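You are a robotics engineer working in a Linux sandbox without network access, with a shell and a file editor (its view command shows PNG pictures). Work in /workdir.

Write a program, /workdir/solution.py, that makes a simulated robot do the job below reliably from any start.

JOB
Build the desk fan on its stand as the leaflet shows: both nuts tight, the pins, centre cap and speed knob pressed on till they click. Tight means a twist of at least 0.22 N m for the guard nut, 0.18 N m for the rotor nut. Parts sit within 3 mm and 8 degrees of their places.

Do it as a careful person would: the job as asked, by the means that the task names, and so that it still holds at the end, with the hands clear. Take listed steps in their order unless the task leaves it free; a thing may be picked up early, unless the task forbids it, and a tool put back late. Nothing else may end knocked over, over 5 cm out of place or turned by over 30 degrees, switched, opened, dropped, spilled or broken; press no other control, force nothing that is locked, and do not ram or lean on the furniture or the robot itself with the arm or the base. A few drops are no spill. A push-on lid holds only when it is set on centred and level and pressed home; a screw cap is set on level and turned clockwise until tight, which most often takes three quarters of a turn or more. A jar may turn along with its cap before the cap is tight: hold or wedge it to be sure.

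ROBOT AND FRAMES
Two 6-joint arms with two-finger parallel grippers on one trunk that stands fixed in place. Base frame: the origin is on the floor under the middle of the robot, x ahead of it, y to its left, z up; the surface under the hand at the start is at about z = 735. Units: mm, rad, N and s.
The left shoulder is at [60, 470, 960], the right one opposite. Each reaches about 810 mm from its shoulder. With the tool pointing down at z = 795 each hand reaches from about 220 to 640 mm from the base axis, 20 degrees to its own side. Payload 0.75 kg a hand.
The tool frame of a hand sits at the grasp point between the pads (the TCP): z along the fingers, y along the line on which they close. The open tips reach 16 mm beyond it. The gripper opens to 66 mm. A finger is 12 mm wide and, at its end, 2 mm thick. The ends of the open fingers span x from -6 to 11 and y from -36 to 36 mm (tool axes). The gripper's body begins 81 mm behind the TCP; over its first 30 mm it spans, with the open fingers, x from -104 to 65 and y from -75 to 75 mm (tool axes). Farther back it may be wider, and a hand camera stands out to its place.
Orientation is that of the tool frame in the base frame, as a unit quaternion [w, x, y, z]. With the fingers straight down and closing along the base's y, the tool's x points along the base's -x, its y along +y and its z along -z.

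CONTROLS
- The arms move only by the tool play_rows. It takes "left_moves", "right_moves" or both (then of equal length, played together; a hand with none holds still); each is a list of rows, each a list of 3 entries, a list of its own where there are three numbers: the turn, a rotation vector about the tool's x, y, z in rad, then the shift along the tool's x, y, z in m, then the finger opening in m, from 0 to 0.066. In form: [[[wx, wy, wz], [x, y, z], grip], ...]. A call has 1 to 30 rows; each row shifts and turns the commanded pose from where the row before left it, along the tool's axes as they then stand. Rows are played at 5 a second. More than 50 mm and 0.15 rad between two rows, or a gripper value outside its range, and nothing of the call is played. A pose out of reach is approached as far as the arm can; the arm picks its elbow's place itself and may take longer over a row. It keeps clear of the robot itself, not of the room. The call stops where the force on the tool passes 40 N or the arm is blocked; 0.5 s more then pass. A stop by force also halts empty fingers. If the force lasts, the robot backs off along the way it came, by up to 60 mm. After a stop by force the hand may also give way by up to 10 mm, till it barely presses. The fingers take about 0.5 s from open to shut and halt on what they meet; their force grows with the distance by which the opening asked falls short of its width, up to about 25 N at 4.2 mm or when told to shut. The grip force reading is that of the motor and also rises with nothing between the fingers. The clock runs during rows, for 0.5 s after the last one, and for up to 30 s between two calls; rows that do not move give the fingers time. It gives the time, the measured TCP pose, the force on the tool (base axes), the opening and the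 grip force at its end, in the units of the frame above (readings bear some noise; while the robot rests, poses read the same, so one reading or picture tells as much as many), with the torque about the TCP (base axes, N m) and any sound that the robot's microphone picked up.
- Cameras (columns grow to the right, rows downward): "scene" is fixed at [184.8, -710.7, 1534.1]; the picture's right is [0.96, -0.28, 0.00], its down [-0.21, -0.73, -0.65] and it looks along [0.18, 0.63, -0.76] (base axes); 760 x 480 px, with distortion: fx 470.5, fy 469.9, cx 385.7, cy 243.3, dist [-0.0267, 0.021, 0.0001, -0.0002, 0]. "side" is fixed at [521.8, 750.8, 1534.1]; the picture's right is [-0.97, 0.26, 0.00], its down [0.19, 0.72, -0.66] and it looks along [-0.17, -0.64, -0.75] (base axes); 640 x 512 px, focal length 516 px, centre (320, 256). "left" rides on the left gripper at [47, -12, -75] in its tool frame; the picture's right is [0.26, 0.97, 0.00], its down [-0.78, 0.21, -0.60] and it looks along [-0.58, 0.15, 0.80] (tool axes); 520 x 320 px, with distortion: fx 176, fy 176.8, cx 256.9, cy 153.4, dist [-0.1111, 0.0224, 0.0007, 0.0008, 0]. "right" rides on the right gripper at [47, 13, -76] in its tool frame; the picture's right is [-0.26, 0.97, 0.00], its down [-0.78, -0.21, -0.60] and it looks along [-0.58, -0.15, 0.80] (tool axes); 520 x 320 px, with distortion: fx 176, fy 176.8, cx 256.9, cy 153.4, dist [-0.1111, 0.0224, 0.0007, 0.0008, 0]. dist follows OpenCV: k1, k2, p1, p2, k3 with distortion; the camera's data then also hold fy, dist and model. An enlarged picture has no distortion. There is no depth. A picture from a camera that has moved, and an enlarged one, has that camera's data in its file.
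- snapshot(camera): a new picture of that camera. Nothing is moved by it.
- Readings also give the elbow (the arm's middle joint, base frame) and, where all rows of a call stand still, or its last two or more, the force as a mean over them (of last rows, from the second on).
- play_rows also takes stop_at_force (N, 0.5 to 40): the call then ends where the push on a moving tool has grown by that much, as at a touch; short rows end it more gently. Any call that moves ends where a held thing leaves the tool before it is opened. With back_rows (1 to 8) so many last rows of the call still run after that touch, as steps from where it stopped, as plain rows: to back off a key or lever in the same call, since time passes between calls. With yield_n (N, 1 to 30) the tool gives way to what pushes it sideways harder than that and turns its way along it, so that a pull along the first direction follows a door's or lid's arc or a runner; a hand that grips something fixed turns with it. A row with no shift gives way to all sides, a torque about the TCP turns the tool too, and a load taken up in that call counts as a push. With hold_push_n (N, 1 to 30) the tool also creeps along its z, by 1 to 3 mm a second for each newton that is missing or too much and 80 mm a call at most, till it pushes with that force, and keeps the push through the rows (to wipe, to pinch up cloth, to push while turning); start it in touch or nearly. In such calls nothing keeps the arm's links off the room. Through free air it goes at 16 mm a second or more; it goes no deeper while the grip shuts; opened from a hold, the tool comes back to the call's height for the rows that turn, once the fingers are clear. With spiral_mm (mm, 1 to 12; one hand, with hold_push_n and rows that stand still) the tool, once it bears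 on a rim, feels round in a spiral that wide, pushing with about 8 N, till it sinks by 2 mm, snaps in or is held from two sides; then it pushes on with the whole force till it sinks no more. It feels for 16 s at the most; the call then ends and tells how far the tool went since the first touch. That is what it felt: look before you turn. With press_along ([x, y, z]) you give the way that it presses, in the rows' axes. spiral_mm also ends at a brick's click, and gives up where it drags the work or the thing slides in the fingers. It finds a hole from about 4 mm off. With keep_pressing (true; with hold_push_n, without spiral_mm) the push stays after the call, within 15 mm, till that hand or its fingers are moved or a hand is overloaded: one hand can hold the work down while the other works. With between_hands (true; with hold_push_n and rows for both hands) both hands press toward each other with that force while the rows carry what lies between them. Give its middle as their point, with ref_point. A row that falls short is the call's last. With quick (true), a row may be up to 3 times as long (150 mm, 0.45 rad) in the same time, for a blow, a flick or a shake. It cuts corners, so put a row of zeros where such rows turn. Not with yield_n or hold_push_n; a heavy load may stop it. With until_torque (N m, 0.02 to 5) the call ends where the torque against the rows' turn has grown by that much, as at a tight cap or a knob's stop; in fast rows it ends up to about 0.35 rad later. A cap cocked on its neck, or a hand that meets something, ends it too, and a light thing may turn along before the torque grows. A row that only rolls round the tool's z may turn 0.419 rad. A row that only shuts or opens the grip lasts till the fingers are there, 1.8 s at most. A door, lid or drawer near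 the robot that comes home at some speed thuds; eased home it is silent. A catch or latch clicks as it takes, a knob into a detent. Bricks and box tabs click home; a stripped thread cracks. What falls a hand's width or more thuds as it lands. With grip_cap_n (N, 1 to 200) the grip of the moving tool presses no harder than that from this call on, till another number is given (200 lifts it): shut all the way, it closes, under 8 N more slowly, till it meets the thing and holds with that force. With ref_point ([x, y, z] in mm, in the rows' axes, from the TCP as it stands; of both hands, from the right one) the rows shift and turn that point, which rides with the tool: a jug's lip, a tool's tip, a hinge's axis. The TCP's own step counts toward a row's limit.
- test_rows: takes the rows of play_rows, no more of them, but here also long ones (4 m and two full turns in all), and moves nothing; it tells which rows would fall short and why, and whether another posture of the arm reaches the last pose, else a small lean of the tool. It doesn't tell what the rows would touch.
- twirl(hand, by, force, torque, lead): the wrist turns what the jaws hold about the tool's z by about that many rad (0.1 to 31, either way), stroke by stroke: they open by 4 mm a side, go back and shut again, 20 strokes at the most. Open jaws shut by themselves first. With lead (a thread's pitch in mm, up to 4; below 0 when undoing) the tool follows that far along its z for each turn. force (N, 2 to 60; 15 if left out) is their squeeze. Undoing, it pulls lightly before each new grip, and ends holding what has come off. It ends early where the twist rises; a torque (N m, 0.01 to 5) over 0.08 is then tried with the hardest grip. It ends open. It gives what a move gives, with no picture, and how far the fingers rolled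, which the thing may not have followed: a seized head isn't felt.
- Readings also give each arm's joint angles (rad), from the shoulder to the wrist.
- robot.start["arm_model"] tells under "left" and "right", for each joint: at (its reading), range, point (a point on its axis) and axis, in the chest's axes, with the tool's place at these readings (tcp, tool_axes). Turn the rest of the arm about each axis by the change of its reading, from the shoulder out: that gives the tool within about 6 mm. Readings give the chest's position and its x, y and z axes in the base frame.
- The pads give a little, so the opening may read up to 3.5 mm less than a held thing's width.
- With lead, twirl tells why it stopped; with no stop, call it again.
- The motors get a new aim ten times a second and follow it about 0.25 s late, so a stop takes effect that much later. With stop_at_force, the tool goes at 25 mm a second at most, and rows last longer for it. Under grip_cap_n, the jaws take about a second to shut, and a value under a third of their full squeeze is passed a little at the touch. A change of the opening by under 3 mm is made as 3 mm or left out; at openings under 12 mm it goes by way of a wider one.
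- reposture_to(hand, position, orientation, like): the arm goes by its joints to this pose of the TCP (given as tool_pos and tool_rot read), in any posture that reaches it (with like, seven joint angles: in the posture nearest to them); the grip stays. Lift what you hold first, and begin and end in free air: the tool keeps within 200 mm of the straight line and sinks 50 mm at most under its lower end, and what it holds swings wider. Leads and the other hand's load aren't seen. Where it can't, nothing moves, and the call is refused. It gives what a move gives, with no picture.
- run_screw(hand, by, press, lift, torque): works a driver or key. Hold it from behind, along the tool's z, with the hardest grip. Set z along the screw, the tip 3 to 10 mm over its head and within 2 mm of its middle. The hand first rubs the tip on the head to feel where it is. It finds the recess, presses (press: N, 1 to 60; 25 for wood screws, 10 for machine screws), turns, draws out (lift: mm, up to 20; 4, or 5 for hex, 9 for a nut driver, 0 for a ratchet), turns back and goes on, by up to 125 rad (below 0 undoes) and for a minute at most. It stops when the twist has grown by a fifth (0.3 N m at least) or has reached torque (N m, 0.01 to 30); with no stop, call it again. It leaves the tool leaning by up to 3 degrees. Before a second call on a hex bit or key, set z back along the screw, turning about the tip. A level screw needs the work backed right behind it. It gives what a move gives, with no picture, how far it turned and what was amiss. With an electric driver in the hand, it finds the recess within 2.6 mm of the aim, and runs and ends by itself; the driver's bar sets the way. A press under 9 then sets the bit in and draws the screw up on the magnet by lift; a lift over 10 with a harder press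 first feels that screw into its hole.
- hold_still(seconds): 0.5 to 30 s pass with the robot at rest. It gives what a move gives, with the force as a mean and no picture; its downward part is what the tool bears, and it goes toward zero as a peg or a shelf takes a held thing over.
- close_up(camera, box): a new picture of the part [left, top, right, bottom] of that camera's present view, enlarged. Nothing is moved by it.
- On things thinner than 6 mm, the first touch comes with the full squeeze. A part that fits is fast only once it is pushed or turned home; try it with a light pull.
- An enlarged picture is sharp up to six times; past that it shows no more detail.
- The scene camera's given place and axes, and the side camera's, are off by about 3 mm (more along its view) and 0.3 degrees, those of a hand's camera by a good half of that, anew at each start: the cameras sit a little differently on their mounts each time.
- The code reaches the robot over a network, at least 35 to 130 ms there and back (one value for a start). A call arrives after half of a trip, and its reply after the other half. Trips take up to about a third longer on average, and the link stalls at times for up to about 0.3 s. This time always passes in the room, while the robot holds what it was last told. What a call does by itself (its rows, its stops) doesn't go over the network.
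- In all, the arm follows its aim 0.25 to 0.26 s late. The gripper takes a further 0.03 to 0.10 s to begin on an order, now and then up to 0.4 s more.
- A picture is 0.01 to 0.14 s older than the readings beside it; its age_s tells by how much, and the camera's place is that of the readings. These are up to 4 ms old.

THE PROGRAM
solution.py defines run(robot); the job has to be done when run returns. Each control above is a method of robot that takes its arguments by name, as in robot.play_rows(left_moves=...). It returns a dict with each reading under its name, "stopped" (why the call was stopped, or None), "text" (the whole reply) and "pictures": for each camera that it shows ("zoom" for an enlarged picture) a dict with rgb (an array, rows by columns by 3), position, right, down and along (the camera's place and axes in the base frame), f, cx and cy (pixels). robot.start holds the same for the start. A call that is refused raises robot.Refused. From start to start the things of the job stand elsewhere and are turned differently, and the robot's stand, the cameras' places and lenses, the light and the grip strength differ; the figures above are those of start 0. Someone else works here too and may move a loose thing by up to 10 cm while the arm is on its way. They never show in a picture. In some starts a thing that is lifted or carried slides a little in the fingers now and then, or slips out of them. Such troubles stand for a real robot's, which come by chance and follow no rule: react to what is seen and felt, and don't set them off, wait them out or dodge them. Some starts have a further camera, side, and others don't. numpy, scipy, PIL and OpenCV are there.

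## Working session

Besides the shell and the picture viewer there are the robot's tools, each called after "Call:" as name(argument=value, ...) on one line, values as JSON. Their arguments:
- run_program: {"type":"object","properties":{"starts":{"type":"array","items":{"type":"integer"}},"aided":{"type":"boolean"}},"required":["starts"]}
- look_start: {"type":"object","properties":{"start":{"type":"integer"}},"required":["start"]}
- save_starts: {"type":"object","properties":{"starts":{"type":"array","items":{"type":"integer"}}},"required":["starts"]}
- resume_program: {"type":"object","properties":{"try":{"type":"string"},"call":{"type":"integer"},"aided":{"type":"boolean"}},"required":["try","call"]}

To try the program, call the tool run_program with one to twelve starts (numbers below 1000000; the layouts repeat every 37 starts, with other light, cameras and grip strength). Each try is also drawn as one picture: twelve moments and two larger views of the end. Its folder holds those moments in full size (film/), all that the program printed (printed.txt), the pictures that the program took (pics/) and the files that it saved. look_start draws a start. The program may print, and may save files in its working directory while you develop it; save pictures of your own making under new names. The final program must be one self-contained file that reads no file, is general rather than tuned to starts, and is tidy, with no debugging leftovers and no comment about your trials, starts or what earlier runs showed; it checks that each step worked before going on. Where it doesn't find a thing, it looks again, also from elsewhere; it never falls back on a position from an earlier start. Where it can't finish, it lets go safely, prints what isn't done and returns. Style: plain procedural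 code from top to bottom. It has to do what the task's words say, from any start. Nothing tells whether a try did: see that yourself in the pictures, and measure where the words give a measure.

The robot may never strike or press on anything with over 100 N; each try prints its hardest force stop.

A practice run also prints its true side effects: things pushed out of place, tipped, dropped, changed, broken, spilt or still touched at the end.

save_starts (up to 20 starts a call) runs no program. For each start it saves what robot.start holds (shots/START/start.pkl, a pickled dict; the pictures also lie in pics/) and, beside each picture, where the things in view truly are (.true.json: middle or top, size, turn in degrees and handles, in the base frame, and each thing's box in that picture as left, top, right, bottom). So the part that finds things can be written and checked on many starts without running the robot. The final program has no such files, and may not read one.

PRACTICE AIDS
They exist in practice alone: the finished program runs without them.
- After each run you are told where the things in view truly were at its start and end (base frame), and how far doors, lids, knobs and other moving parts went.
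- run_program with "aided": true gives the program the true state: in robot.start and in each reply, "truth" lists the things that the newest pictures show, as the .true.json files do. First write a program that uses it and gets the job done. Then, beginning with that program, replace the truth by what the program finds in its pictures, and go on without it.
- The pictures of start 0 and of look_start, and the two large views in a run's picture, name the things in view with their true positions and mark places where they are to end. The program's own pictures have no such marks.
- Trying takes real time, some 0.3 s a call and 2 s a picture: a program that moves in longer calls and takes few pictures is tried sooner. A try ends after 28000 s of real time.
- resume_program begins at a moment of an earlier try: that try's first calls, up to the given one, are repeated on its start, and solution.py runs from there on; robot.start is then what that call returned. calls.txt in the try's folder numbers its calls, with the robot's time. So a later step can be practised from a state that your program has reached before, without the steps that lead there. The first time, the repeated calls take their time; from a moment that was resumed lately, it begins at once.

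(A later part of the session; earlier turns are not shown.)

```bash
cd /workdir; cat dev/src/80_mounting.py dev/src/85_nuts.py
```

```text
# ---------------------------------------------------------------- mounting a part

# kind: the part that takes it, and its heights on the stand where it meets something narrow
FITS = {"knob": ("stand", 28.2), "rear guard": ("stand", 97.7), "guard nut": ("stand", 109.5),
        "spacer": ("stand", 167, 136.4), "hub": ("stand", 167, 136.4), "blade": ("hub", 138.9),
        "cover": ("stand", 167, 155), "rotor nut": ("stand", 167), "front guard": ("rear guard", 139),
        "pin": ("front guard", 158.8), "cap": ("front guard", 201.3)}
FIRMLY = (7, 11, 15, 19, 23, 27, 30, 33)  # N
IN_THE_GRIP = {"knob": FIRMLY[:5], "cap": FIRMLY[:5], "pin": FIRMLY[:1]}  # what they bear without slipping
NO_FEELING = ("rear guard", "guard nut")  # feeling round would tip the loose guard or jolt it off its square
WITH_THE_TIPS = {"knob": FIRMLY, "cap": FIRMLY, "pin": FIRMLY, "blade": FIRMLY[:2]}


def fan_for(kind):
    """The stand's frame as the part that takes this kind shows it."""
    base = FITS[kind][0]
    return where(base) @ upright(z=-SEATS.get(base, 0))


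def height_of(name):
    return (inv(fan_for(NODES[name]["kind"])) @ where(name))[2, 3]


def open_seats(name):
    kind = NODES[name]["kind"]
    seats = seats_for(kind)
    for other in mounted():
        if other != name and NODES[other]["kind"] == kind:
            seats = seats[norm((fan_for(kind) @ seats - where(other))[:, :3, 3], axis=1) > 12]
    return seats


def tool_for(name, seat, height):
    """The tool's pose that holds the part over its seat, at this height on the stand."""
    return fan_for(NODES[name]["kind"]) @ raised(seat, height - seat[2, 3]) @ inv(NODES[name]["pose"])


def look_at_fan(cameras, *names):
    """Looks how the stand has shifted, and at its outer guard and these parts. Gives those that it saw."""
    loosen("stand", on_top(1, 0.5))
    guard = [name for name in mounted() if name in ("rear guard", "front guard")][-1:]
    for last in (False, True):
        found = [look(camera, "stand", on_top(4, 4), on_top(10, 15), least=0.66) for camera in cameras]
        if any(found) or last or not any(search_near(c, "stand", 45, 0.68) for c in cameras if c not in HANDS):
            break
    return [name for camera, name in itertools.product(cameras, dict.fromkeys(guard + list(names)))
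            if name != "stand" and look(camera, name, *[] if any(found) else [on_top(2, 1.5)])]


def nearest_seat(name):
    seats = open_seats(name)
    misses = fan_for(NODES[name]["kind"]) @ seats - where(name)
    return seats[norm(misses[:, :3] * [30, 30, 30, 1], axis=(1, 2)).argmin()]


def off_seat(name):
    """How far the part is from the nearest seat: mm sideways, mm too high, and degrees."""
    miss = inv(fan_for(NODES[name]["kind"]) @ nearest_seat(name)) @ where(name)
    angle = lean_of(miss) if NODES[name]["kind"] in ROUND else norm(rotvec(miss))
    return norm(miss[:2, 3]), miss[2, 3], angle / DEG


def suppose_in_place(name, parent):
    """For a part that has left the fingers at its place: it most likely stands in there."""
    kind = NODES[name]["kind"]
    base = FITS[kind][0]
    put_node(name, base, inv(where(base)) @ fan_for(kind) @ raised(nearest_seat(name), 3), spread((1, 1, 3), 3))
    hang(name, parent)


def bring(name):
    """Fetches the part and holds it over its place. Gives the hand and the seat."""
    kind = NODES[name]["kind"]
    (base, gate, *_), seats = FITS[kind], open_seats(name)
    proud = 4 * (kind == "pin")  # the fingers leave a pin before it is pressed home
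    way = fetch(name, raised(fan_for(kind) @ seats, proud), gate - SEATS[kind] - proud + 22, kind in TIGHT)
    hand, seat = way["hand"], seats[way["index"]]
    for rise in (max(25, 160 - gate) if kind != "knob" else 25, 0):
        above = column(hand, tool_for(name, seat, gate + 18), rise)
        if not above:
            raise Trouble(f"out of the {hand} arm's reach")
        travel(hand, true_tool(hand, above[-1]))
        check_load(hand, name)
        look_at_fan([*fixed_cameras(), hand], base, name)
    return hand, seat


def line_up(hand, name, seat, gate):
    """Holds the part just over its way in."""
    if height_of(name) < gate + 3:
        slide_to(hand, raised(where(hand), gate + 9 - height_of(name)), 4)
    slide_to(hand, tool_for(name, seat, gate + 6), 5, rest=1)
    check_load(hand, name)
    look_at_fan([hand], FITS[NODES[name]["kind"]][0])
    settle(hand, tool_for(name, seat, gate + 2.5), (0.6, 1.2, 0.8), NODES[name]["pose"][:3, 3])
    say("lined up", off_seat(name)[0] < 0.7, rel(name))  # dev


def press_down(hand, name, forces, height):
    press(hand, NODES[name]["pose"][:3, 3], forces, height_of(name) - height)


def feel_round(hand):
    """Feels in a spiral for the way in."""
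    arm, down = ARMS[hand], (-where(hand)[2, :3]).tolist()
    if not send(hand, [arm["aim"]] * 5, hold_push_n=8, spiral_mm=3, press_along=down)["stopped"]:
        send(hand, [arm["aim"]] * 8, hold_push_n=1, press_along=down)
        arm["aim"] = arm["q"] + SAG


def enter(hand, name, seat, gate):
    """Gets the part past a narrow place."""
    inside = max(gate - 2.5, seat[2, 3] + 1.5)
    for _ in range(4):
        line_up(hand, name, seat, gate)
        push_to(hand, tool_for(name, seat, max(gate - 5.5, seat[2, 3] - 2)), 2)
        say("pushed", rel(name))  # dev
        press_down(hand, name, (4,), inside)
        if height_of(name) > inside and not JOB.clicks and name not in NO_FEELING:
            feel_round(hand)
            say("spiral", rel(name))  # dev
            press_down(hand, name, (4,), inside)
        if JOB.clicks:
            return
        check_load(hand, name)
        look_at_fan([hand], FITS[NODES[name]["kind"]][0])
        aside, _, angle = off_seat(name)
        say("load", rel(name), np.array(off_seat(name)))  # dev
        if height_of(name) < inside + 0.5 and aside < 3 + max(inside - height_of(name), 0) / 4 and angle < 9:
            return
    raise Trouble(f"the {name} does not go in")


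def release(hand, name):
    bear(hand, 0)
    let_go(hand, name, FITS[NODES[name]["kind"]][0])
    if off_seat(name)[1] < -2:
        suppose_in_place(name, NODES[name]["parent"])


def is_home(name):
    kind = NODES[name]["kind"]
    return JOB.clicks > 0 if kind in CLICKING else kind in TIGHT or (np.abs(off_seat(name)) < (2.4, 1.8, 6.5)).all()


def check_seat(hand, name):
    """Looks whether the part sits as it should, unless a click or its twist has shown that. One that can be pressed
    home afterwards only has to stand in its place."""
    kind = NODES[name]["kind"]
    base = FITS[kind][0]
    loosen(name, spread((0.5, 0.5, 2), 1))
    look_at_fan([*fixed_cameras(), hand], base)
    found = [look(camera, name, spread(3, 6)) for camera in (hand, *fixed_cameras())]
    say("DONE", rel(name), np.array(off_seat(name)), [bool(f) for f in found])  # dev
    in_place = is_home(name) or kind in WITH_THE_TIPS and (np.abs(off_seat(name)) < (3, 9, 12)).all()
    if not (JOB.clicks or kind in TIGHT or any(found) and in_place):
        hang(name, None)
        raise Trouble(f"the {name} does not sit right")
    if is_home(name):
        seat = inv(where(base)) @ fan_for(kind) @ nearest_seat(name)
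        pin_down(name, base, seat, spread((0.4, 0.4, 1), (0.7, 0.7, 1e3 if kind in ROUND else 1.5)))


def top_of(name):
    return frame(apply(where(name), (0, 0, shape_of(name)["edges"][:, 2].max())))


def press_home(name):
    """Presses on the middle of the part with the shut fingertips."""
    hand, touch = easiest_approach(name, top_of(name), NAIL, 0)
    park(other_hand(hand))
    travel(hand, raised(top_of(name) @ touch, 20), 0)
    look_at_fan([hand], name)
    slide_to(hand, raised(top_of(name) @ touch, 3.5), 5)
    settle(hand, raised(top_of(name) @ touch, 3.5), (0.9, 1.5, 3), NAIL)
    push_to(hand, raised(top_of(name) @ touch, -2))
    say("down", apply(where(hand), NAIL) - top_of(name)[:3, 3])  # dev
    JOB.tried.append((hand, where(hand)))
    press(hand, NAIL, WITH_THE_TIPS[NODES[name]["kind"]], off_seat(name)[1] + 6, top_of(name)[:3, 3])
    bear(hand, 0)
    draw_up(hand, 30)
    loosen(name, spread((0, 0, 4), 2))
    return hand


def push_down(hand, name, seat):
    """Pushes the part to its seat. Where it binds, the hand eases off and centres it anew."""
    kind = NODES[name]["kind"]
    for _ in range(3):
        push_to(hand, tool_for(name, seat, SEATS[kind] - 1))
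        say("down", rel(name))  # dev
        if kind in CLICKING or height_of(name) < SEATS[kind] + 6:
            break
        push_to(hand, tool_for(name, seat, height_of(name) + 1))
        say("eased", rel(name))  # dev
    press_down(hand, name, IN_THE_GRIP.get(kind, (3, 7)), SEATS[kind] + (-2.5 if kind in CLICKING else 0.7))


def put_on(name):
    kind = NODES[name]["kind"]
    hand, seat = bring(name)
    for gate in FITS[kind][1:]:
        if gate == FITS[kind][1] or height_of(name) > gate - 2.5:
            enter(hand, name, seat, gate)
    if not JOB.clicks and (kind in CLICKING or height_of(name) > SEATS[kind] + 1.2):
        push_down(hand, name, seat)
    if kind == "front guard":  # its lugs have to lie right over those of the rear guard
        settle(hand, tool_for(name, seat, SEATS[kind] + 1), (0.6, 1, 0.4), NODES[name]["pose"][:3, 3])
    if kind == "pin" and not JOB.clicks and height_of(name) > SEATS[kind] + 5.5:  # it may stand on the lower lug
        feel_round(hand)
        say("spiral", rel(name))  # dev
    release(hand, name)
    check_seat(hand, name)


def fit_on(name):
    clicking = NODES[name]["kind"] in CLICKING
    if not (clicking and name in mounted()):
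        put_on(name)
    for _ in range(2):
        if not is_home(name):
            check_seat(press_home(name), name)
    if not is_home(name):
        if not clicking or off_seat(name)[1] > 4.5:  # it has not caught yet, so it can be taken off again
            hang(name, None)
        raise Trouble(f"the {name} does not go home")


# ---------------------------------------------------------------- the nuts

STROKE = 2.85  # the wrist rolls from so far on one side to so far on the other
STEADYING = {"guard nut": 11, "rotor nut": 7}  # N; the harder the press on a nut, the sooner the fingers slip round it


def rolled(hand):
    return -SIDE[hand] * ARMS[hand]["q"][5]


def roll(hand, by, step, **options):
    """Rolls the wrist, clockwise seen from the hand. Gives whether it was stopped."""
    arm, n = ARMS[hand], int(np.ceil(abs(by) / step + 1e-6))
    for k in range(0, n, 30):
        rows = [[[0, 0, by / n], [0, 0, 0], arm["opening"] / 1000]] * min(30, n - k)
        reply = JOB.robot.play_rows(**{hand + "_moves": rows}, **options)
        take_readings(reply)
        arm["aim"] = arm["q"] if reply["stopped"] else arm["aim"] - np.eye(6)[5] * SIDE[hand] * by / n * len(rows)
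        if reply["stopped"]:
            return True
    return False


def leave_on_thread(hand, name):
    on_shaft = upright(z=max(height_of(name), SEATS[name]))
    bear(hand, 0)
    let_go(hand, name, "stand", 12 * (ARMS[hand]["width"] > 5))  # fingers that have lost it stay shut beside it
    put_node(name, "stand", on_shaft, spread((0.3, 0.3, 2), 0.5))


def regrip(hand, name):
    """Lets go, rolls back above the nut, looks how high it stands and takes it anew."""
    width, height, clearance = GRIPS[name]
    leave_on_thread(hand, name)
    ARMS[hand]["opening"] = width + 2 * clearance
    roll(hand, -STROKE - rolled(hand), 0.41)
    rebase(hand)
    if "rear guard" not in look_at_fan([hand, *fixed_cameras()], name) and name == "guard nut":
        raise Trouble("the rear guard has come off its square")
    say("NUT", rel(name), rel("stand", None))  # dev
    T = where("stand") @ tips_at((0, 0, height_of(name) + height), 0, 0) @ frame((2.5, 0, 0))
    T = T @ upright(yaw=yaw_of(inv(T) @ where(hand)))
    slide_to(hand, raised(T, shape_of(name)["edges"][:, 2].max() - height + 4), 8)
    slide_to(hand, T, 5)
    for _ in range(2):
        if settle(hand, T, (1.2, 1.5, 1.2)):
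            break
    set_fingers(hand, 0, 3)
    say("regrip", gap(where(hand), T)[:3], ARMS[hand]["width"])  # dev
    hang(name, hand)
    if ARMS[hand]["width"] < width - 8:
        raise Trouble(f"the fingers did not close on the {name}")


def tighten(hand, name, force, margin):
    """Turns the nut on in small steps, and presses on it so that the stand does not turn along. The twist counts only
    while the fingertips are clear of what is under the nut."""
    bear(hand, force, (0, 0, TIP[2]))
    twists = [0]
    for _ in range(22):
        roll(hand, 0.03, 0.015)
        twists.append(-ARMS[hand]["twist"])
        say("twist", round(twists[-1], 2), round(apply(inv(where("stand")) @ where(hand), TIP)[2] - SEATS[name], 1))  # dev
        if apply(inv(where("stand")) @ where(hand), TIP)[2] < SEATS[name] + 2.5:
            break
        if min(twists[-2:]) > TIGHT[name] + margin:
            return True
    return False


def turn_guard_back(name, gate):
    """Takes the guard by its rim, turns it to its nearest seat without lifting it against the nut, and lowers it."""
    way = easiest_grip(name, is_leaning)
    hand, seat = way["hand"], nearest_seat(name)
    grasp(name, way)
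    poses = between(where(name), where("stand") @ raised(seat, gate + 1.5 - seat[2, 3]), 4)
    lead(hand, path_through(hand, [X @ inv(NODES[name]["pose"]) for X in poses]), rest=1)
    check_load(hand, name)
    look_at_fan([hand])
    settle(hand, tool_for(name, seat, gate + 1.5), (0.6, 1.2, 0.8), NODES[name]["pose"][:3, 3])
    push_to(hand, tool_for(name, seat, SEATS[name] - 2), 2)
    say("turned back", rel(name))  # dev
    release(hand, name)


def check_rear_guard():
    """Till its nut is down, the rear guard can jump off its square and lie turned on top of it."""
    name = "rear guard"
    for _ in range(3):
        if name in look_at_fan(fixed_cameras()) and is_home(name):
            return
        view = zoom("scene", corners_of(name), 25)
        poses = [where("stand") @ upright(z=SEATS[name] + 2, yaw=yaw * DEG) for yaw in range(0, 90, 5)]
        fits = [fit(shape_of(name), X, spread(2, 2.5), [view], screen_for(name, view)) for X in poses]
        best = max(fits, key=lambda found: found["match"])
        if best["match"] < 0.7:
            raise Trouble(f"the {name} is not on the stand")
        put_node(name, "stand", inv(where("stand")) @ best["pose"], spread(2, 1))
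        say("GUARD", rel(name), np.array([f["match"] for f in fits]))  # dev
        if not is_home(name):
            turn_guard_back(name, FITS[name][1])
    raise Trouble(f"the {name} does not go back on its square")


def hold_on_thread(name):
    """Gets the nut onto its thread and into a hand that points along it. Gives that hand."""
    if name not in mounted():
        hand, seat = bring(name)
        enter(hand, name, seat, FITS[name][1])
        if not is_leaning(NODES[name]["pose"]):
            return hand
        leave_on_thread(hand, name)
        look_at_fan([hand, *fixed_cameras()], name)
    way = easiest_grip(name, lambda grips: np.where(is_leaning(grips), np.inf, 0))
    grasp(name, way)
    return way["hand"]


def screw_on(name):
    hand, force, margin = hold_on_thread(name), STEADYING[name], 0.12
    for _ in range(24):
        high, stand = height_of(name) - SEATS[name], where("stand")
        if high > 2.2:
            push_to(hand, raised(where(hand), -2.5))
            roll(hand, STROKE - rolled(hand), 0.35, until_torque=0.2)
        elif roll(hand, max(STROKE - 0.7 - rolled(hand), 0), 0.1, until_torque=0.1) and high < 1.5:
            if tighten(hand, name, force, margin):
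                release(hand, name)
                return check_seat(hand, name)
            margin = max(margin - 0.02, 0.06)
        say("stroke", round(high, 1), round(rolled(hand), 2), ARMS[hand]["width"])  # dev
        regrip(hand, name)
        if wrap(yaw_of(where("stand")) - yaw_of(stand)) < -6 * DEG:
            force = min(force + 3, 20)
    raise Trouble(f"the {name} does not get tight")
```

```bash
cd /workdir; RUN=053 dev/V 35 3 500 3 6 9 12 18 21; grep -n "seed stand\|scene stand\|side stand" runs/052_start35/printed.txt | head; ls runs/052_start35; head -30 runs/052_start35/printed.txt
```

```text
calls.txt
film.png
printed.txt
solution.py
Stopped because no room to put the front guard down. Not done: front guard, pin 1, pin 2, pin 3, pin 4, cap.
The hands could not be drawn back: no room to put the front guard down.
```

View /workdir/view/a.png

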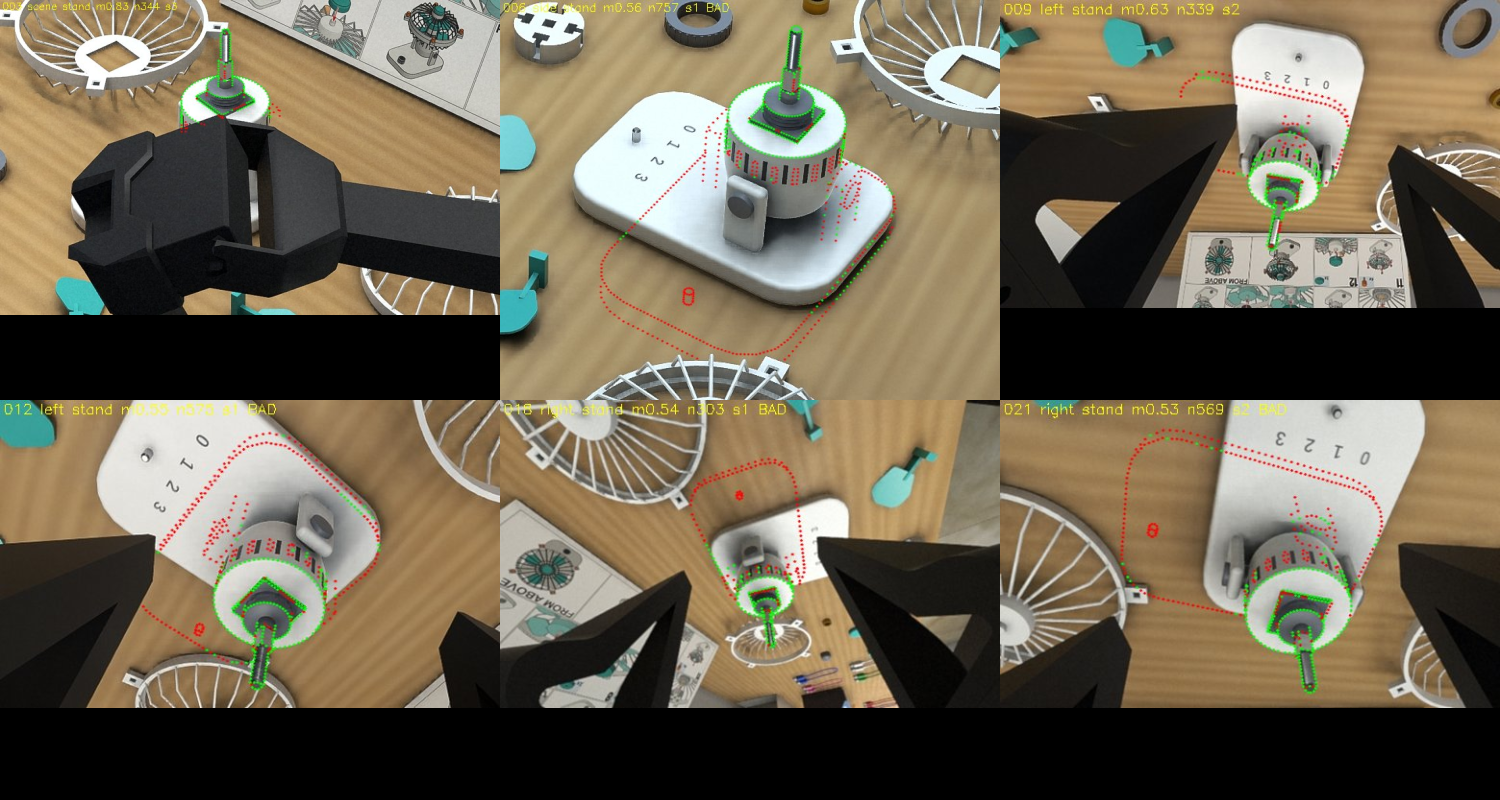

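```bash
cd /workdir; cat dev/src/60_planning.py
```

```text
# ---------------------------------------------------------------- planning grips and ways

# kind: the width between the fingers, the height of the fingertips on the part, and the gap at each open finger
GRIPS = {"stand": (32, 101, 8), "knob": (26, 6, 7), "rear guard": (4, 34, 8), "guard nut": (50, 7.5, 7),
         "spacer": (20, 4, 7), "hub": (52, 8, 7), "blade": (11, 18, 6), "cover": (52, 7, 7),
         "rotor nut": (28, 7.5, 7), "front guard": (44, 53, 8), "pin": (13, 4.2, 6), "cap": (38, 3.5, 7)}
TILTS = (0, 15, 28, 38, 47)
# on a lying pin: the fingers' turn from square across it, their roll about it, their place along it, and the width
LYING_GRIPS = ((0, 0, 7, 13), (0, -11, 7, 13), (0, 11, 7, 13), (90, 0, -1, 25), (-22, 0, 6, 16), (22, 0, 6, 16),
               (-70, 0, -1, 25), (70, 0, -1, 25))
LYING_TILTS = (-36, -28, -18, -9, 0, 9, 18, 28, 36, 45)
RELAY = 1.5  # what it costs to put a part down on its way and take it anew


def tips_at(p, yaw, tilt):
    """The tool's pose with the lower corner of its fingertips at the height of p."""
    return pointing(np.add(p, (0, 0, 4 * abs(np.sin(tilt)))), yaw, tilt) @ frame(-TIP)


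def platform():
    shape = new_shape()
    add_block(shape, rectangle(-100, 182, -600, 600, SHOULDER["left"][2] - 228), (0, 0, 100))
    return shape


def robot_body(hand):
    """The robot's platform, the arm's own foot, and the place where the other arm is parked."""
    shape, (x, y, z) = platform(), SHOULDER[hand]
    add_disc(shape, z - 128, z - 50, 110, x=x, y=y)
    add_disc(shape, z - 50, z + 50, 62, x=x, y=y)
    add_block(shape, rectangle(-50, 150, -y * 0.25, -y, JOB.table + 240), (0, 0, 330))
    return shape


def hand_balls(opening):
    """Balls (place and radius) that fill the hand, and points along the edges of the fingers' backs."""
    balls = [(x, side * (opening / 2 + y), z, r) for side in (-1, 1)
             for z, x0, x1, y, r in ((15, 0, 7.5, 1, 1), (9, -1.5, 8, 2.3, 2), (1, -3, 8.5, 4.3, 3),
                                     (-9, -5, 9, 6.8, 4.7), (-22, -7, 10, 10, 7), (-42, -17, 16, 14, 10),
                                     (-65, -17, 16, 14, 10))
             for x in (x0, (x0 + x1) / 2, x1)]
    for corners in (finger_corners(opening, side) for side in (-1, 1)):
        balls += [(*point, 0) for k in (1, 3) for point in np.linspace(corners[k], corners[k + 4], 10)[2:]]
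    balls += [(x, y, -97, 17) for x in (-16, 16) for y in (-60, -30, 0, 30, 60)]
    balls += [(50, y, -84, 16) for y in (-12, 12)] + [(x, y, -103, 22) for x in (-84, -50) for y in (-8, 8)]
    balls += [(-88, 0, -135, 28), (-45, 0, -135, 28), (0, 0, -135, 42), (0, 0, -185, 38)]
    return np.array(balls, float)


def distances(shape, points):
    """How far each point lies from the shape's solids."""
    t, out = shape["tubes"], np.full(len(points), 1e3)
    if len(t):
        axis, length = unit(t[:, 3:6] - t[:, :3]), norm(t[:, 3:6] - t[:, :3], axis=1)
        along = points @ axis.T - (t[:, :3] * axis).sum(1)
        square = (points ** 2).sum(1)[:, None] - 2 * points @ t[:, :3].T + (t[:, :3] ** 2).sum(1) - along ** 2
        radius = np.sqrt(np.maximum(square, 0))
        across = np.maximum(radius - t[:, 6:8].max(1), np.where(t[:, 8] > 0, t[:, 8] - radius, -1e3))
        beyond = np.maximum(-along, along - length)
        outside = np.hypot(np.maximum(across, 0), np.maximum(beyond, 0))
        out = (outside + np.minimum(np.maximum(across, beyond), 0)).min(1)
    for planes in shape["blocks"]:
        out = np.minimum(out, (points @ planes[:, :3].T - planes[:, 3]).max(1))
    return out


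def standing(*left_out):
    """The pairs of shape and pose of all things in the room."""
    return [(shape_of(name), where(name)) for name in parts() if name not in left_out] + JOB.walls


def when_pressing(things):
    """The aim of a hand that presses lies well below the hand, and it too has to keep clear of the platform."""
    return things + [(platform(), upright(z=30))]


def obstacles(hand, things):
    """What the hand must keep clear of: each thing's shape, the inverse of its pose, and its size."""
    return [(shape, inv(X), norm(shape["edges"][:, :3], axis=1).max())
            for shape, X in things + [(robot_body(hand), np.eye(4))]]


def room_around(balls, things, enough=30.0):
    """Each ball's distance to the nearest thing, as far as it is less than enough."""
    room = np.full(len(balls), enough)
    for shape, back, size in things:
        points = apply(back, balls[:, :3])
        near = norm(points, axis=1) < size + balls[:, 3] + enough
        if near.any():
            room[near] = np.minimum(room[near], distances(shape, points[near]) - balls[near, 3])
    return room


def forearm_balls(hand, q):
    _, points, _ = linkage(hand, q)
    return np.c_[np.linspace(points[3], points[2], 6), np.full(6, 40.0)]


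def arm_cost(hand, T, rise):
    """How awkward it is for the arm to come down by rise mm to each tool pose; infinite where it cannot."""
    low, high = joints_to(hand, T), joints_to(hand, raised(T, rise))
    elbow = np.minimum(low[..., 2], high[..., 2])
    roll = np.maximum(abs(low), abs(high))[..., [3, 5]].max(-1)
    cost = (12 * np.maximum(0.95 - elbow, 0) ** 2 + 4 * np.maximum(0.6 - low[..., 4], 0)
            + 20 * np.maximum(low[..., 1] - 1.1, 0) + 8 * np.maximum(roll - 2.5, 0)
            + 0.1 * abs(low[..., 5]) + 2 * np.arccos(np.clip(-T[..., 2, 2], -1, 1)) ** 2)
    return np.where(np.isnan(cost), np.inf, cost)


def crowding(hand, T, opening, things, rise):
    """How tight it is for the hand to come down by rise mm to T with its fingers so far open."""
    balls = hand_balls(opening)
    wanted = np.clip(2 + 0.12 * (15 - balls[:, 2]), 2, 14)
    balls[:, :3] = apply(T, balls[:, :3])
    swept = [balls + (0, 0, z, 0) for z in np.linspace(0, rise, 4)]
    room = room_around(np.concatenate(swept + [forearm_balls(hand, joints_to(hand, T))]), things)
    beside = room[:4 * len(balls)].reshape(4, -1).min(0)
    beside = np.minimum(beside, balls[:, 2] - balls[:, 3] - JOB.table + 2 * (balls[:, 3] < 2.5))
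    share = np.r_[beside / wanted, room[4 * len(balls):] / 15]
    least = np.r_[np.where(wanted < 7, 0.2, 0.5), np.full(6, 0.5)]
    return np.inf if (share < least).any() else 3 * max(1.6 - share.min(), 0) ** 2


def grips_on(kind, X):
    """The tool poses, in the part's frame, that hold it as it stands or lies at X, and the widths that they meet."""
    width, height, _ = GRIPS[kind]
    tilts, turns = np.array(TILTS) * DEG, np.arange(24) * PI / 12
    if has_fallen(kind, X):  # square across it
        x, y, z = apply(X, (0, 0, height))
        grips = [inv(X) @ tips_at((x, y, max(z - 4, JOB.table + 3)), turn, tilt) for turn in turns for tilt in tilts]
        grips = [(G, width) for G in grips if abs(G[2, 1]) < 0.3 and (kind in ROUND or abs(G[0, 1]) > 0.85)]
    elif lean_of(X) > 45 * DEG:
        heading, grips = np.arctan2(-X[1, 2], -X[0, 2]), []
        for (turn, roll, along, width), flip, tilt in itertools.product(LYING_GRIPS, (0, PI), LYING_TILTS):
            T = tips_at((*apply(X, (0, 0, along))[:2], JOB.table + 3), heading + turn * DEG + flip, tilt * DEG)
            grips.append((upright(yaw=roll * DEG) @ inv(X) @ T, width))
    elif kind == "blade":
        grips = [(tips_at((0, 0, height), k * PI / 2, tilt), (width, 6.4)[k % 2]) for k in range(4) for tilt in tilts]
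    elif kind == "rear guard":
        grips = [(upright(yaw=turn) @ tips_at((89, 0, height), side * PI / 2, tilt), width)
                 for turn in turns[np.isin(np.arange(24) % 6, (0, 1, 5))] for side in (-1, 1) for tilt in tilts]
    else:
        centred = frame((2.5 * (kind in TIGHT), 0, 0))  # a nut's axis has to be that of the wrist
        grips = [(tips_at((0, 0, height), turn, tilt) @ centred, width) for turn in turns for tilt in tilts]
    return np.array([T for T, _ in grips]), np.array([w for _, w in grips], float)


def is_leaning(grips):
    """Whether the hand leans from the part's axis by more than a few degrees."""
    return grips[..., 2, 2] > -np.cos(5 * DEG)


def holding_costs(poses, grips, openings, things, rise, head_start=0.0, span=np.inf):
    """The cost of each hand, pose of the part and grip. Only those are worked out that, with their head start,
    come within span of the best; the others count as infinite."""
    tools, known, things = poses[:, None] @ grips, {}, [obstacles(hand, things) for hand in HANDS]
    cost = np.array([arm_cost(hand, tools, rise) for hand in HANDS])
    for hand, T in JOB.tried:
        cost[HANDS.index(hand)] += 1.5 * (norm((tools - T)[..., :3, :] * [300, 300, 300, 1], axis=(-2, -1)) < 90)
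    total, best, out = cost + head_start, np.inf, np.full(cost.shape, np.inf)
    for h, p, g in zip(*np.unravel_index(np.argsort(total, None), total.shape)):
        if total[h, p, g] >= best + span:
            break
        key = (h, openings[g], *np.round(tools[p, g, :3].ravel(), 1))
        if key not in known:
            known[key] = crowding(HANDS[h], tools[p, g], openings[g], things[h], rise)
        out[h, p, g] = cost[h, p, g] + known[key]
        best = min(best, total[h, p, g] + known[key])
    return out


def taking_costs(name, things):
    """The grips on the part, their widths, the openings for them, and the cost of each hand and grip."""
    kind, X = NODES[name]["kind"], where(name)
    grips, widths = grips_on(kind, X)
    openings = np.minimum(widths + 2 * GRIPS[kind][2], 66)
    return grips, widths, openings, holding_costs(X[None], grips, openings, things + [(shape_of(name), X)], 35)


def easiest_grip(name, onward):
    """The best way to take the part; onward gives what else each hand and grip will cost."""
    grips, widths, openings, taking = taking_costs(name, standing(name))
    cost = taking + onward(grips)
    if cost.min() == np.inf:
        raise Trouble(f"no way to take hold of the {name}")
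    h, _, g = np.unravel_index(cost.argmin(), cost.shape)
    return {"hand": HANDS[h], "grip": grips[g], "width": widths[g], "opening": openings[g]}


def easiest_approach(name, X, point, opening):
    """The hand, and its pose in the frame X on the part, with which this point of the tool is best brought there."""
    poses = np.array([pointing((0, 0, 0), turn * PI / 12, tilt * DEG) @ frame(np.negative(point))
                      for turn in range(24) for tilt in TILTS])
    cost = holding_costs(X[None], poses, np.full(len(poses), opening), when_pressing(standing(name)), 20)
    cost += np.array([[[0.7 * is_parked(hand)]] for hand in HANDS])
    if cost.min() == np.inf:
        raise Trouble(f"no way to get at the {name}")
    h, _, g = np.unravel_index(cost.argmin(), cost.shape)
    say("PLAN approach", HANDS[h], "cost %.2f" % cost.min(), np.arccos(-poses[g][2, 2]) / DEG)  # dev
    return HANDS[h], poses[g]


def footprint(shape, X):
    """The outline of a thing on the table's map."""
    return cv2.convexHull(np.int32(apply(X, shape["edges"][:, :3])[:, 1::-1] - CORNER[::-1]))


def free_spots(name, X):
    """Poses in which the part could rest on the table the way it does at X, and what each adds to the cost."""
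    free = JOB.ground.copy()
    for shape, Y in standing(name) + JOB.planned:
        cv2.fillConvexPoly(free, footprint(shape, Y), 0)
    (v, u), radius = cv2.minEnclosingCircle(footprint(shape_of(name), X))
    middle = np.r_[CORNER + (u, v), 0]
    room = cv2.distanceTransform(free, cv2.DIST_L2, 3)[::25, ::25] - radius
    places, room = np.c_[GRID[::25, ::25][room > 14], np.zeros((room > 14).sum())], room[room > 14]
    turns = np.array([upright(yaw=k * PI / 6) @ moved(X, -middle) for k in range(12)])
    detour = 0.001 * norm((places - where(name)[:3, 3])[:, :2], axis=1) + 0.02 * np.maximum(40 - room, 0)
    return (frame(places)[:, None] @ turns).reshape(-1, 4, 4), np.repeat(detour, len(turns))


def plan(name, goals, rise, straight=False, aside=False, relay=RELAY):
    """The easiest way to take the part to one of the goals, or to a spot on the table if it is easier to go on
    from there (with aside, in any case). With straight, a grip along its axis is wanted at the goal."""
    others = standing(name)
    grips, widths, openings, taking = taking_costs(name, others)
    askew = np.arcsin(np.minimum(abs(grips[:, 2, 1]), 1))
    taking += askew + 5 * np.sin(2 * askew)
    unfit = np.where(askew > 0.1, np.inf, 2 * RELAY * (straight & is_leaning(grips)))
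    putting = holding_costs(goals, grips, widths + 8, [] if aside else when_pressing(others), rise, unfit, 6) + unfit

    def best_of(total, poses, final):
        h, p, g = np.unravel_index(total.argmin(), total.shape)
        return {"cost": total.min(), "hand": HANDS[h], "grip": grips[g], "width": widths[g], "opening": openings[g],
                "goal": poses[p], "index": p, "final": final}

    best, onward = best_of(taking + putting + (np.inf if aside else 0), goals, True), putting.min(1, keepdims=True)
    if best["cost"] <= taking.min() + onward.min() + relay:
        return best
    spots, detour = free_spots(name, NODES[name]["rest"])
    reach = np.array([arm_cost(hand, spots[:, None] @ grips, 35) for hand in HANDS])
    for onward in (onward, onward.min(2, keepdims=True), onward.min(0, keepdims=True)):  # or any grip, or either hand
        least = (taking + reach).min((0, 2)) + (reach + onward).min((0, 2)) + detour + relay
        for k in np.argsort(least)[:400]:
            if least[k] + 0.3 >= best["cost"]:
                break
            spot = spots[k:k + 1]
            second = (holding_costs(spot, grips, openings, others + JOB.planned, 35, onward, 0) + onward).min()
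            first = holding_costs(spot, grips, openings, others, 35, taking + second, 0) + taking
            best = min(best, best_of(first + second + detour[k] + relay, spot, False), key=lambda way: way["cost"])
        if best["cost"] < np.inf:
            break
    return best


def held_by(hand):
    return next((name for name in parts() if NODES[name]["parent"] == hand), None)


def way_is_clear(hand, path, opening, things, margin):
    balls, load = hand_balls(opening), held_by(hand)
    if load:
        points = apply(NODES[load]["pose"], skin_of(shape_of(load)))
        balls = np.r_[balls, np.c_[points, np.zeros(len(points))]]
    for a, b in zip(path, path[1:]):
        swept = []
        for q in np.linspace(a, b, 2 + int(norm(b - a) / 0.04)):
            swept += [np.c_[apply(true_tool(hand, q), balls[:, :3]), balls[:, 3]], forearm_balls(hand, q)]
        swept = np.concatenate(swept)
        if min(room_around(swept, things).min(), (swept[:, 2] - swept[:, 3]).min() - JOB.table) < margin:
            return False
    return True


def skin_of(shape):
    """Some points spread over the shape."""
    edges = shape["edges"]
    total = np.cumsum(norm(edges[:, :3] - edges[:, 3:6], axis=1) + 1e-6)
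    marks = np.linspace(0, total[-1], 120, endpoint=False)
    index = np.searchsorted(total, marks)
    share = ((total[index] - marks) / np.diff(total, prepend=0)[index])[:, None]
    return edges[index, :3] * share + edges[index, 3:6] * (1 - share)


def column(hand, T, rise):
    """Joint readings from T up by rise. Where the arm gets too short, the tool leans toward it or the column ends."""
    path, toward = [], unit(np.cross((0, 0, 1), SHOULDER[hand] - T[:3, 3]))
    for z in np.linspace(0, rise, 1 + int(np.ceil(rise / 25))):
        leaning = [nudged(T, np.r_[0, 0, z, lean * DEG * toward]) for lean in range(1 + int(z / 4))]
        q = joints_to(hand, np.array(leaning), 0.06 * (z < 30))
        if not np.isnan(q).all():
            path.append(q[np.nanargmax(np.minimum(q[:, 2], 0.65))])
        elif path:
            break
    return path


def travel(hand, T, opening=None):
    """Goes up, across and down to T, as low as is clear."""
    start, things = where(hand), obstacles(hand, standing(held_by(hand)))
    widest = max(ARMS[hand]["opening"], opening or 0)
    path_through(hand, [T])
    if norm(gap(start, T) * [1, 1, 0, 60, 60, 60]) < 14:
        return slide_to(hand, T, 12, opening, rest=1)
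    home = joints_to(hand, pointing((350, 290 * SIDE[hand], JOB.table + 330), -0.55 * SIDE[hand], 20 * DEG))
    for margin, via in itertools.product((14, 5), ([], [home])):
        for level in np.arange(min(start[2, 3], T[2, 3]), JOB.table + 380, 20):
            rising = [ARMS[hand]["q"]] + column(hand, start, max(level - start[2, 3], 0))[1:]
            sinking = column(hand, T, max(level - T[2, 3], 0))[::-1]
            if way_is_clear(hand, rising[-1:] + via + sinking[:1], widest, things, margin):
                return follow(hand, rising[1:] + via + sinking, opening, rest=1)
    raise Trouble(f"no clear way for the {hand} arm")


def swung(hand, radius, heading):
    """A tool pose high over the table, so far from the shoulder and turned so far outward."""
    shoulder = upright(*SHOULDER[hand][:2], JOB.table, heading * SIDE[hand])
    return shoulder @ pointing((radius, 0, 260))


def parking(hand):
    """The arm is folded over the robot's own stand, or turned outward if it hides less of the table from there."""
    poses, eye = [swung(hand, 230, heading) for heading in (-PI / 2, PI / 4)], CAMERAS["scene"]["pose"][:3, 3]
    table = np.mgrid[230:620:30, -450:451:30, JOB.table:JOB.table + 1].reshape(3, -1).T
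    inward, outward = (hidden(arm_shape(hand, joints_for(hand, T)), table, eye).mean() for T in poses)
    return poses[int(inward > outward + 0.1)]


def is_parked(hand):
    return norm(gap(where(hand), parking(hand))[:3]) < 40


def park(hand):
    if not is_parked(hand):
        travel(hand, parking(hand))


def other_hand(hand):
    return HANDS[1 - HANDS.index(hand)]
```

```bash
cd /workdir; cat dev/src/50_motion.py
```

```text
# ---------------------------------------------------------------- moving an arm

# the joints that a small correction may move together
JOINT_SETS = ([0, 1, 2, 3, 4, 5], [0, 2, 3, 4, 5], [0, 1, 3, 4, 5], [0, 3, 4, 5], [0, 2, 5], [2, 4], [0, 5])


def joints_to(hand, T, slack=0.0):
    """What the joints will read when the tool truly stands at T; NaN where they pass their limits by over slack."""
    q = joints_for(hand, T @ inv(NODES[hand]["pose"])) - NODES[hand + " arm"]["pose"]
    return np.where(((q > LOWEST - slack) & (q < HIGHEST + slack)).all(-1, keepdims=True), q, np.nan)


def true_tool(hand, q):
    return tool_at(hand, q + NODES[hand + " arm"]["pose"]) @ NODES[hand]["pose"]


def between(A, B, step=10.0):
    """Poses on the straight way from A to B, without A."""
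    way = gap(A, B)
    n = int(np.ceil(max(norm(way[:3]) / step, norm(way[3:]) * 250 / step, 1e-6)))
    return [nudged(A, way * k / n) for k in range(1, n + 1)]


def send(hand, aims, opening=None, **options):
    """Plays joint aims, split into rows that are short enough."""
    arm, rows = ARMS[hand], []
    arm["opening"] = arm["opening"] if opening is None else opening
    for aim in aims:
        for n in itertools.count(1):
            poses = [tool_at(hand, arm["aim"] + (aim - arm["aim"]) * k / n) for k in range(n + 1)]
            piece = [row_between(A, B, arm["opening"]) for A, B in zip(poses, poses[1:])]
            if all(norm(turn) < 0.145 and norm(shift) < 0.045 for turn, shift, _ in piece):
                break
        rows, arm["aim"] = rows + piece, aim
    for k in range(0, len(rows), 30):
        reply = JOB.robot.play_rows(**{hand + "_moves": rows[k:k + 30]}, **options)
        take_readings(reply)
        if reply["stopped"]:
            arm["aim"] = arm["q"]
            break
    return reply


def rebase(hand, known=False):
    """In free air the aim lies within the joints' play, on a side that may be known; all beyond is drift."""
    arm, play = ARMS[hand], play_at(ARMS[hand]["q"])
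    arm["side"] = np.where(known, arm["side"], np.clip((arm["aim"] - arm["q"] - SAG) / play, -1, 1))
    arm["aim"] = arm["q"] + SAG + arm["side"] * play


def lead(hand, path, opening=None, rest=0):
    """Leads the joints along a path of readings, with aims that are ahead of it by their play."""
    arm, aims = ARMS[hand], []
    for last, q in zip([arm["q"]] + path, path):
        arm["side"] = arm["side"] + np.clip(abs(q - last) / 0.002, 0, 1) * (np.sign(q - last) - arm["side"])
        aims.append(q + SAG + arm["side"] * play_at(q))
    return send(hand, aims + aims[-1:] * rest, opening)


def follow(hand, path, opening=None, rest=0):
    """Moves through free air."""
    arm, start = ARMS[hand], ARMS[hand]["q"]
    reply = lead(hand, path, opening, rest)
    if reply["stopped"]:
        raise Trouble(f"the {hand} arm was stopped: {reply['stopped']}")
    if len(path) == 1:
        arm["side"] = np.sign(arm["q"] - start)
    unlikely = np.maximum(play_at(arm["q"]) - arm["side"] * (arm["aim"] - arm["q"] - SAG), 0)
    rebase(hand, abs(arm["q"] - start) > 0.0015 + 0.25 * unlikely)
    if "out of reach" in reply["text"] and norm(gap(tool_at(hand, arm["q"]), tool_at(hand, path[-1]))[:3]) > 5:
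        raise Trouble(f"the {hand} arm fell short")


def path_through(hand, poses):
    path = joints_to(hand, np.array(poses), 0.06)
    if np.isnan(path).any():
        raise Trouble(f"out of the {hand} arm's reach")
    return list(path)


def slide_to(hand, T, step=15.0, opening=None, rest=0):
    return follow(hand, path_through(hand, between(where(hand), T, step)), opening, rest)


def push_to(hand, T, step=3.0):
    """Like slide_to, but the tool may be held back on its way."""
    lead(hand, path_through(hand, between(where(hand), T, step)), rest=1)


def bear(hand, force, point=TIP, sideways=(0, 0)):
    """Makes the soft joints press this point of the tool down, and sideways, with so many N and with nothing else."""
    arm = ARMS[hand]
    J = jacobian(hand, arm["q"], apply(tool_at(hand, arm["q"]), point))[:3]
    twist = np.r_[sideways, -force] @ J / 1000 / STIFFNESS
    arm["side"] = np.clip(2 * twist / play_at(arm["q"]), -1, 1)
    aim = arm["q"] + SAG + arm["side"] * play_at(arm["q"]) + twist
    rows = 1 + int(norm(gap(tool_at(hand, arm["aim"]), tool_at(hand, aim))[:3]) / 6)
    return send(hand, [*np.linspace(arm["aim"], aim, rows + 1)[1:], aim])


def press(hand, point, forces, sink, over=None):
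    """Bears down with one force after the other, till something clicks, or the tool's point has sunk by so many mm
    or slips aside. The point may be kept over a place."""
    start = apply(where(hand), point)
    for force in forces:
        now = apply(where(hand), point)
        astray = (now - (start if over is None else over))[:2]
        if JOB.clicks or start[2] - now[2] >= sink or norm(astray) > 4:
            break
        reply = bear(hand, force, point, -1.2 * astray * (over is not None))
        if reply["stopped"] or "out of reach" in reply["text"]:
            break
        say("bear", force, ARMS[hand]["force"], apply(where(hand), point) - (start if over is None else over))  # dev


def settle(hand, T, within=(0.7, 1.5, 0.8), point=(0, 0, 0)):
    """Corrects the tool until its point is at T within so many mm sideways, mm in height and degrees. Gives up where
    something holds the tool up."""
    arm, heights = ARMS[hand], [0, 0]
    weights = 1 / np.array([within[0]] * 2 + [within[1]] + [within[2] * DEG] * 3)
    for _ in range(6):
        miss = gap(where(hand) @ frame(point), T @ frame(point))
        if norm(miss[:3]) > 20:
            raise Trouble(f"the {hand} hand is far from where it should be")
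        if norm(miss[:2]) < within[0] and abs(miss[2]) < within[1] and norm(miss[3:]) < within[2] * DEG:
            return True
        heights.append(-miss[2])
        if min(heights[-3:]) > within[1] and heights[-1] > 0.7 * heights[-3]:
            break
        miss[2] *= not -within[1] < miss[2] < 0
        J = jacobian(hand, arm["q"], apply(tool_at(hand, arm["q"]), point)) * weights[:, None]
        steps, costs = np.zeros((len(JOINT_SETS), 6)), []
        for step, free in zip(steps, JOINT_SETS):
            step[free] = np.linalg.solve(J[:, free].T @ J[:, free] + np.eye(len(free)) / 0.03 ** 2,
                                         J[:, free].T @ (miss * weights))
            doubt = (0.15 * play_at(arm["q"]) * abs(np.sign(step) - arm["side"]) + 0.0004) * (step != 0)
            costs.append(norm(miss * weights - J @ step) ** 2 + norm(J * doubt) ** 2)
        follow(hand, [arm["q"] + 0.8 * steps[np.argmin(costs)]])
    return False


def set_fingers(hand, opening, wait=2, **options):
    return send(hand, [ARMS[hand]["aim"]] * wait, opening, **options)
```

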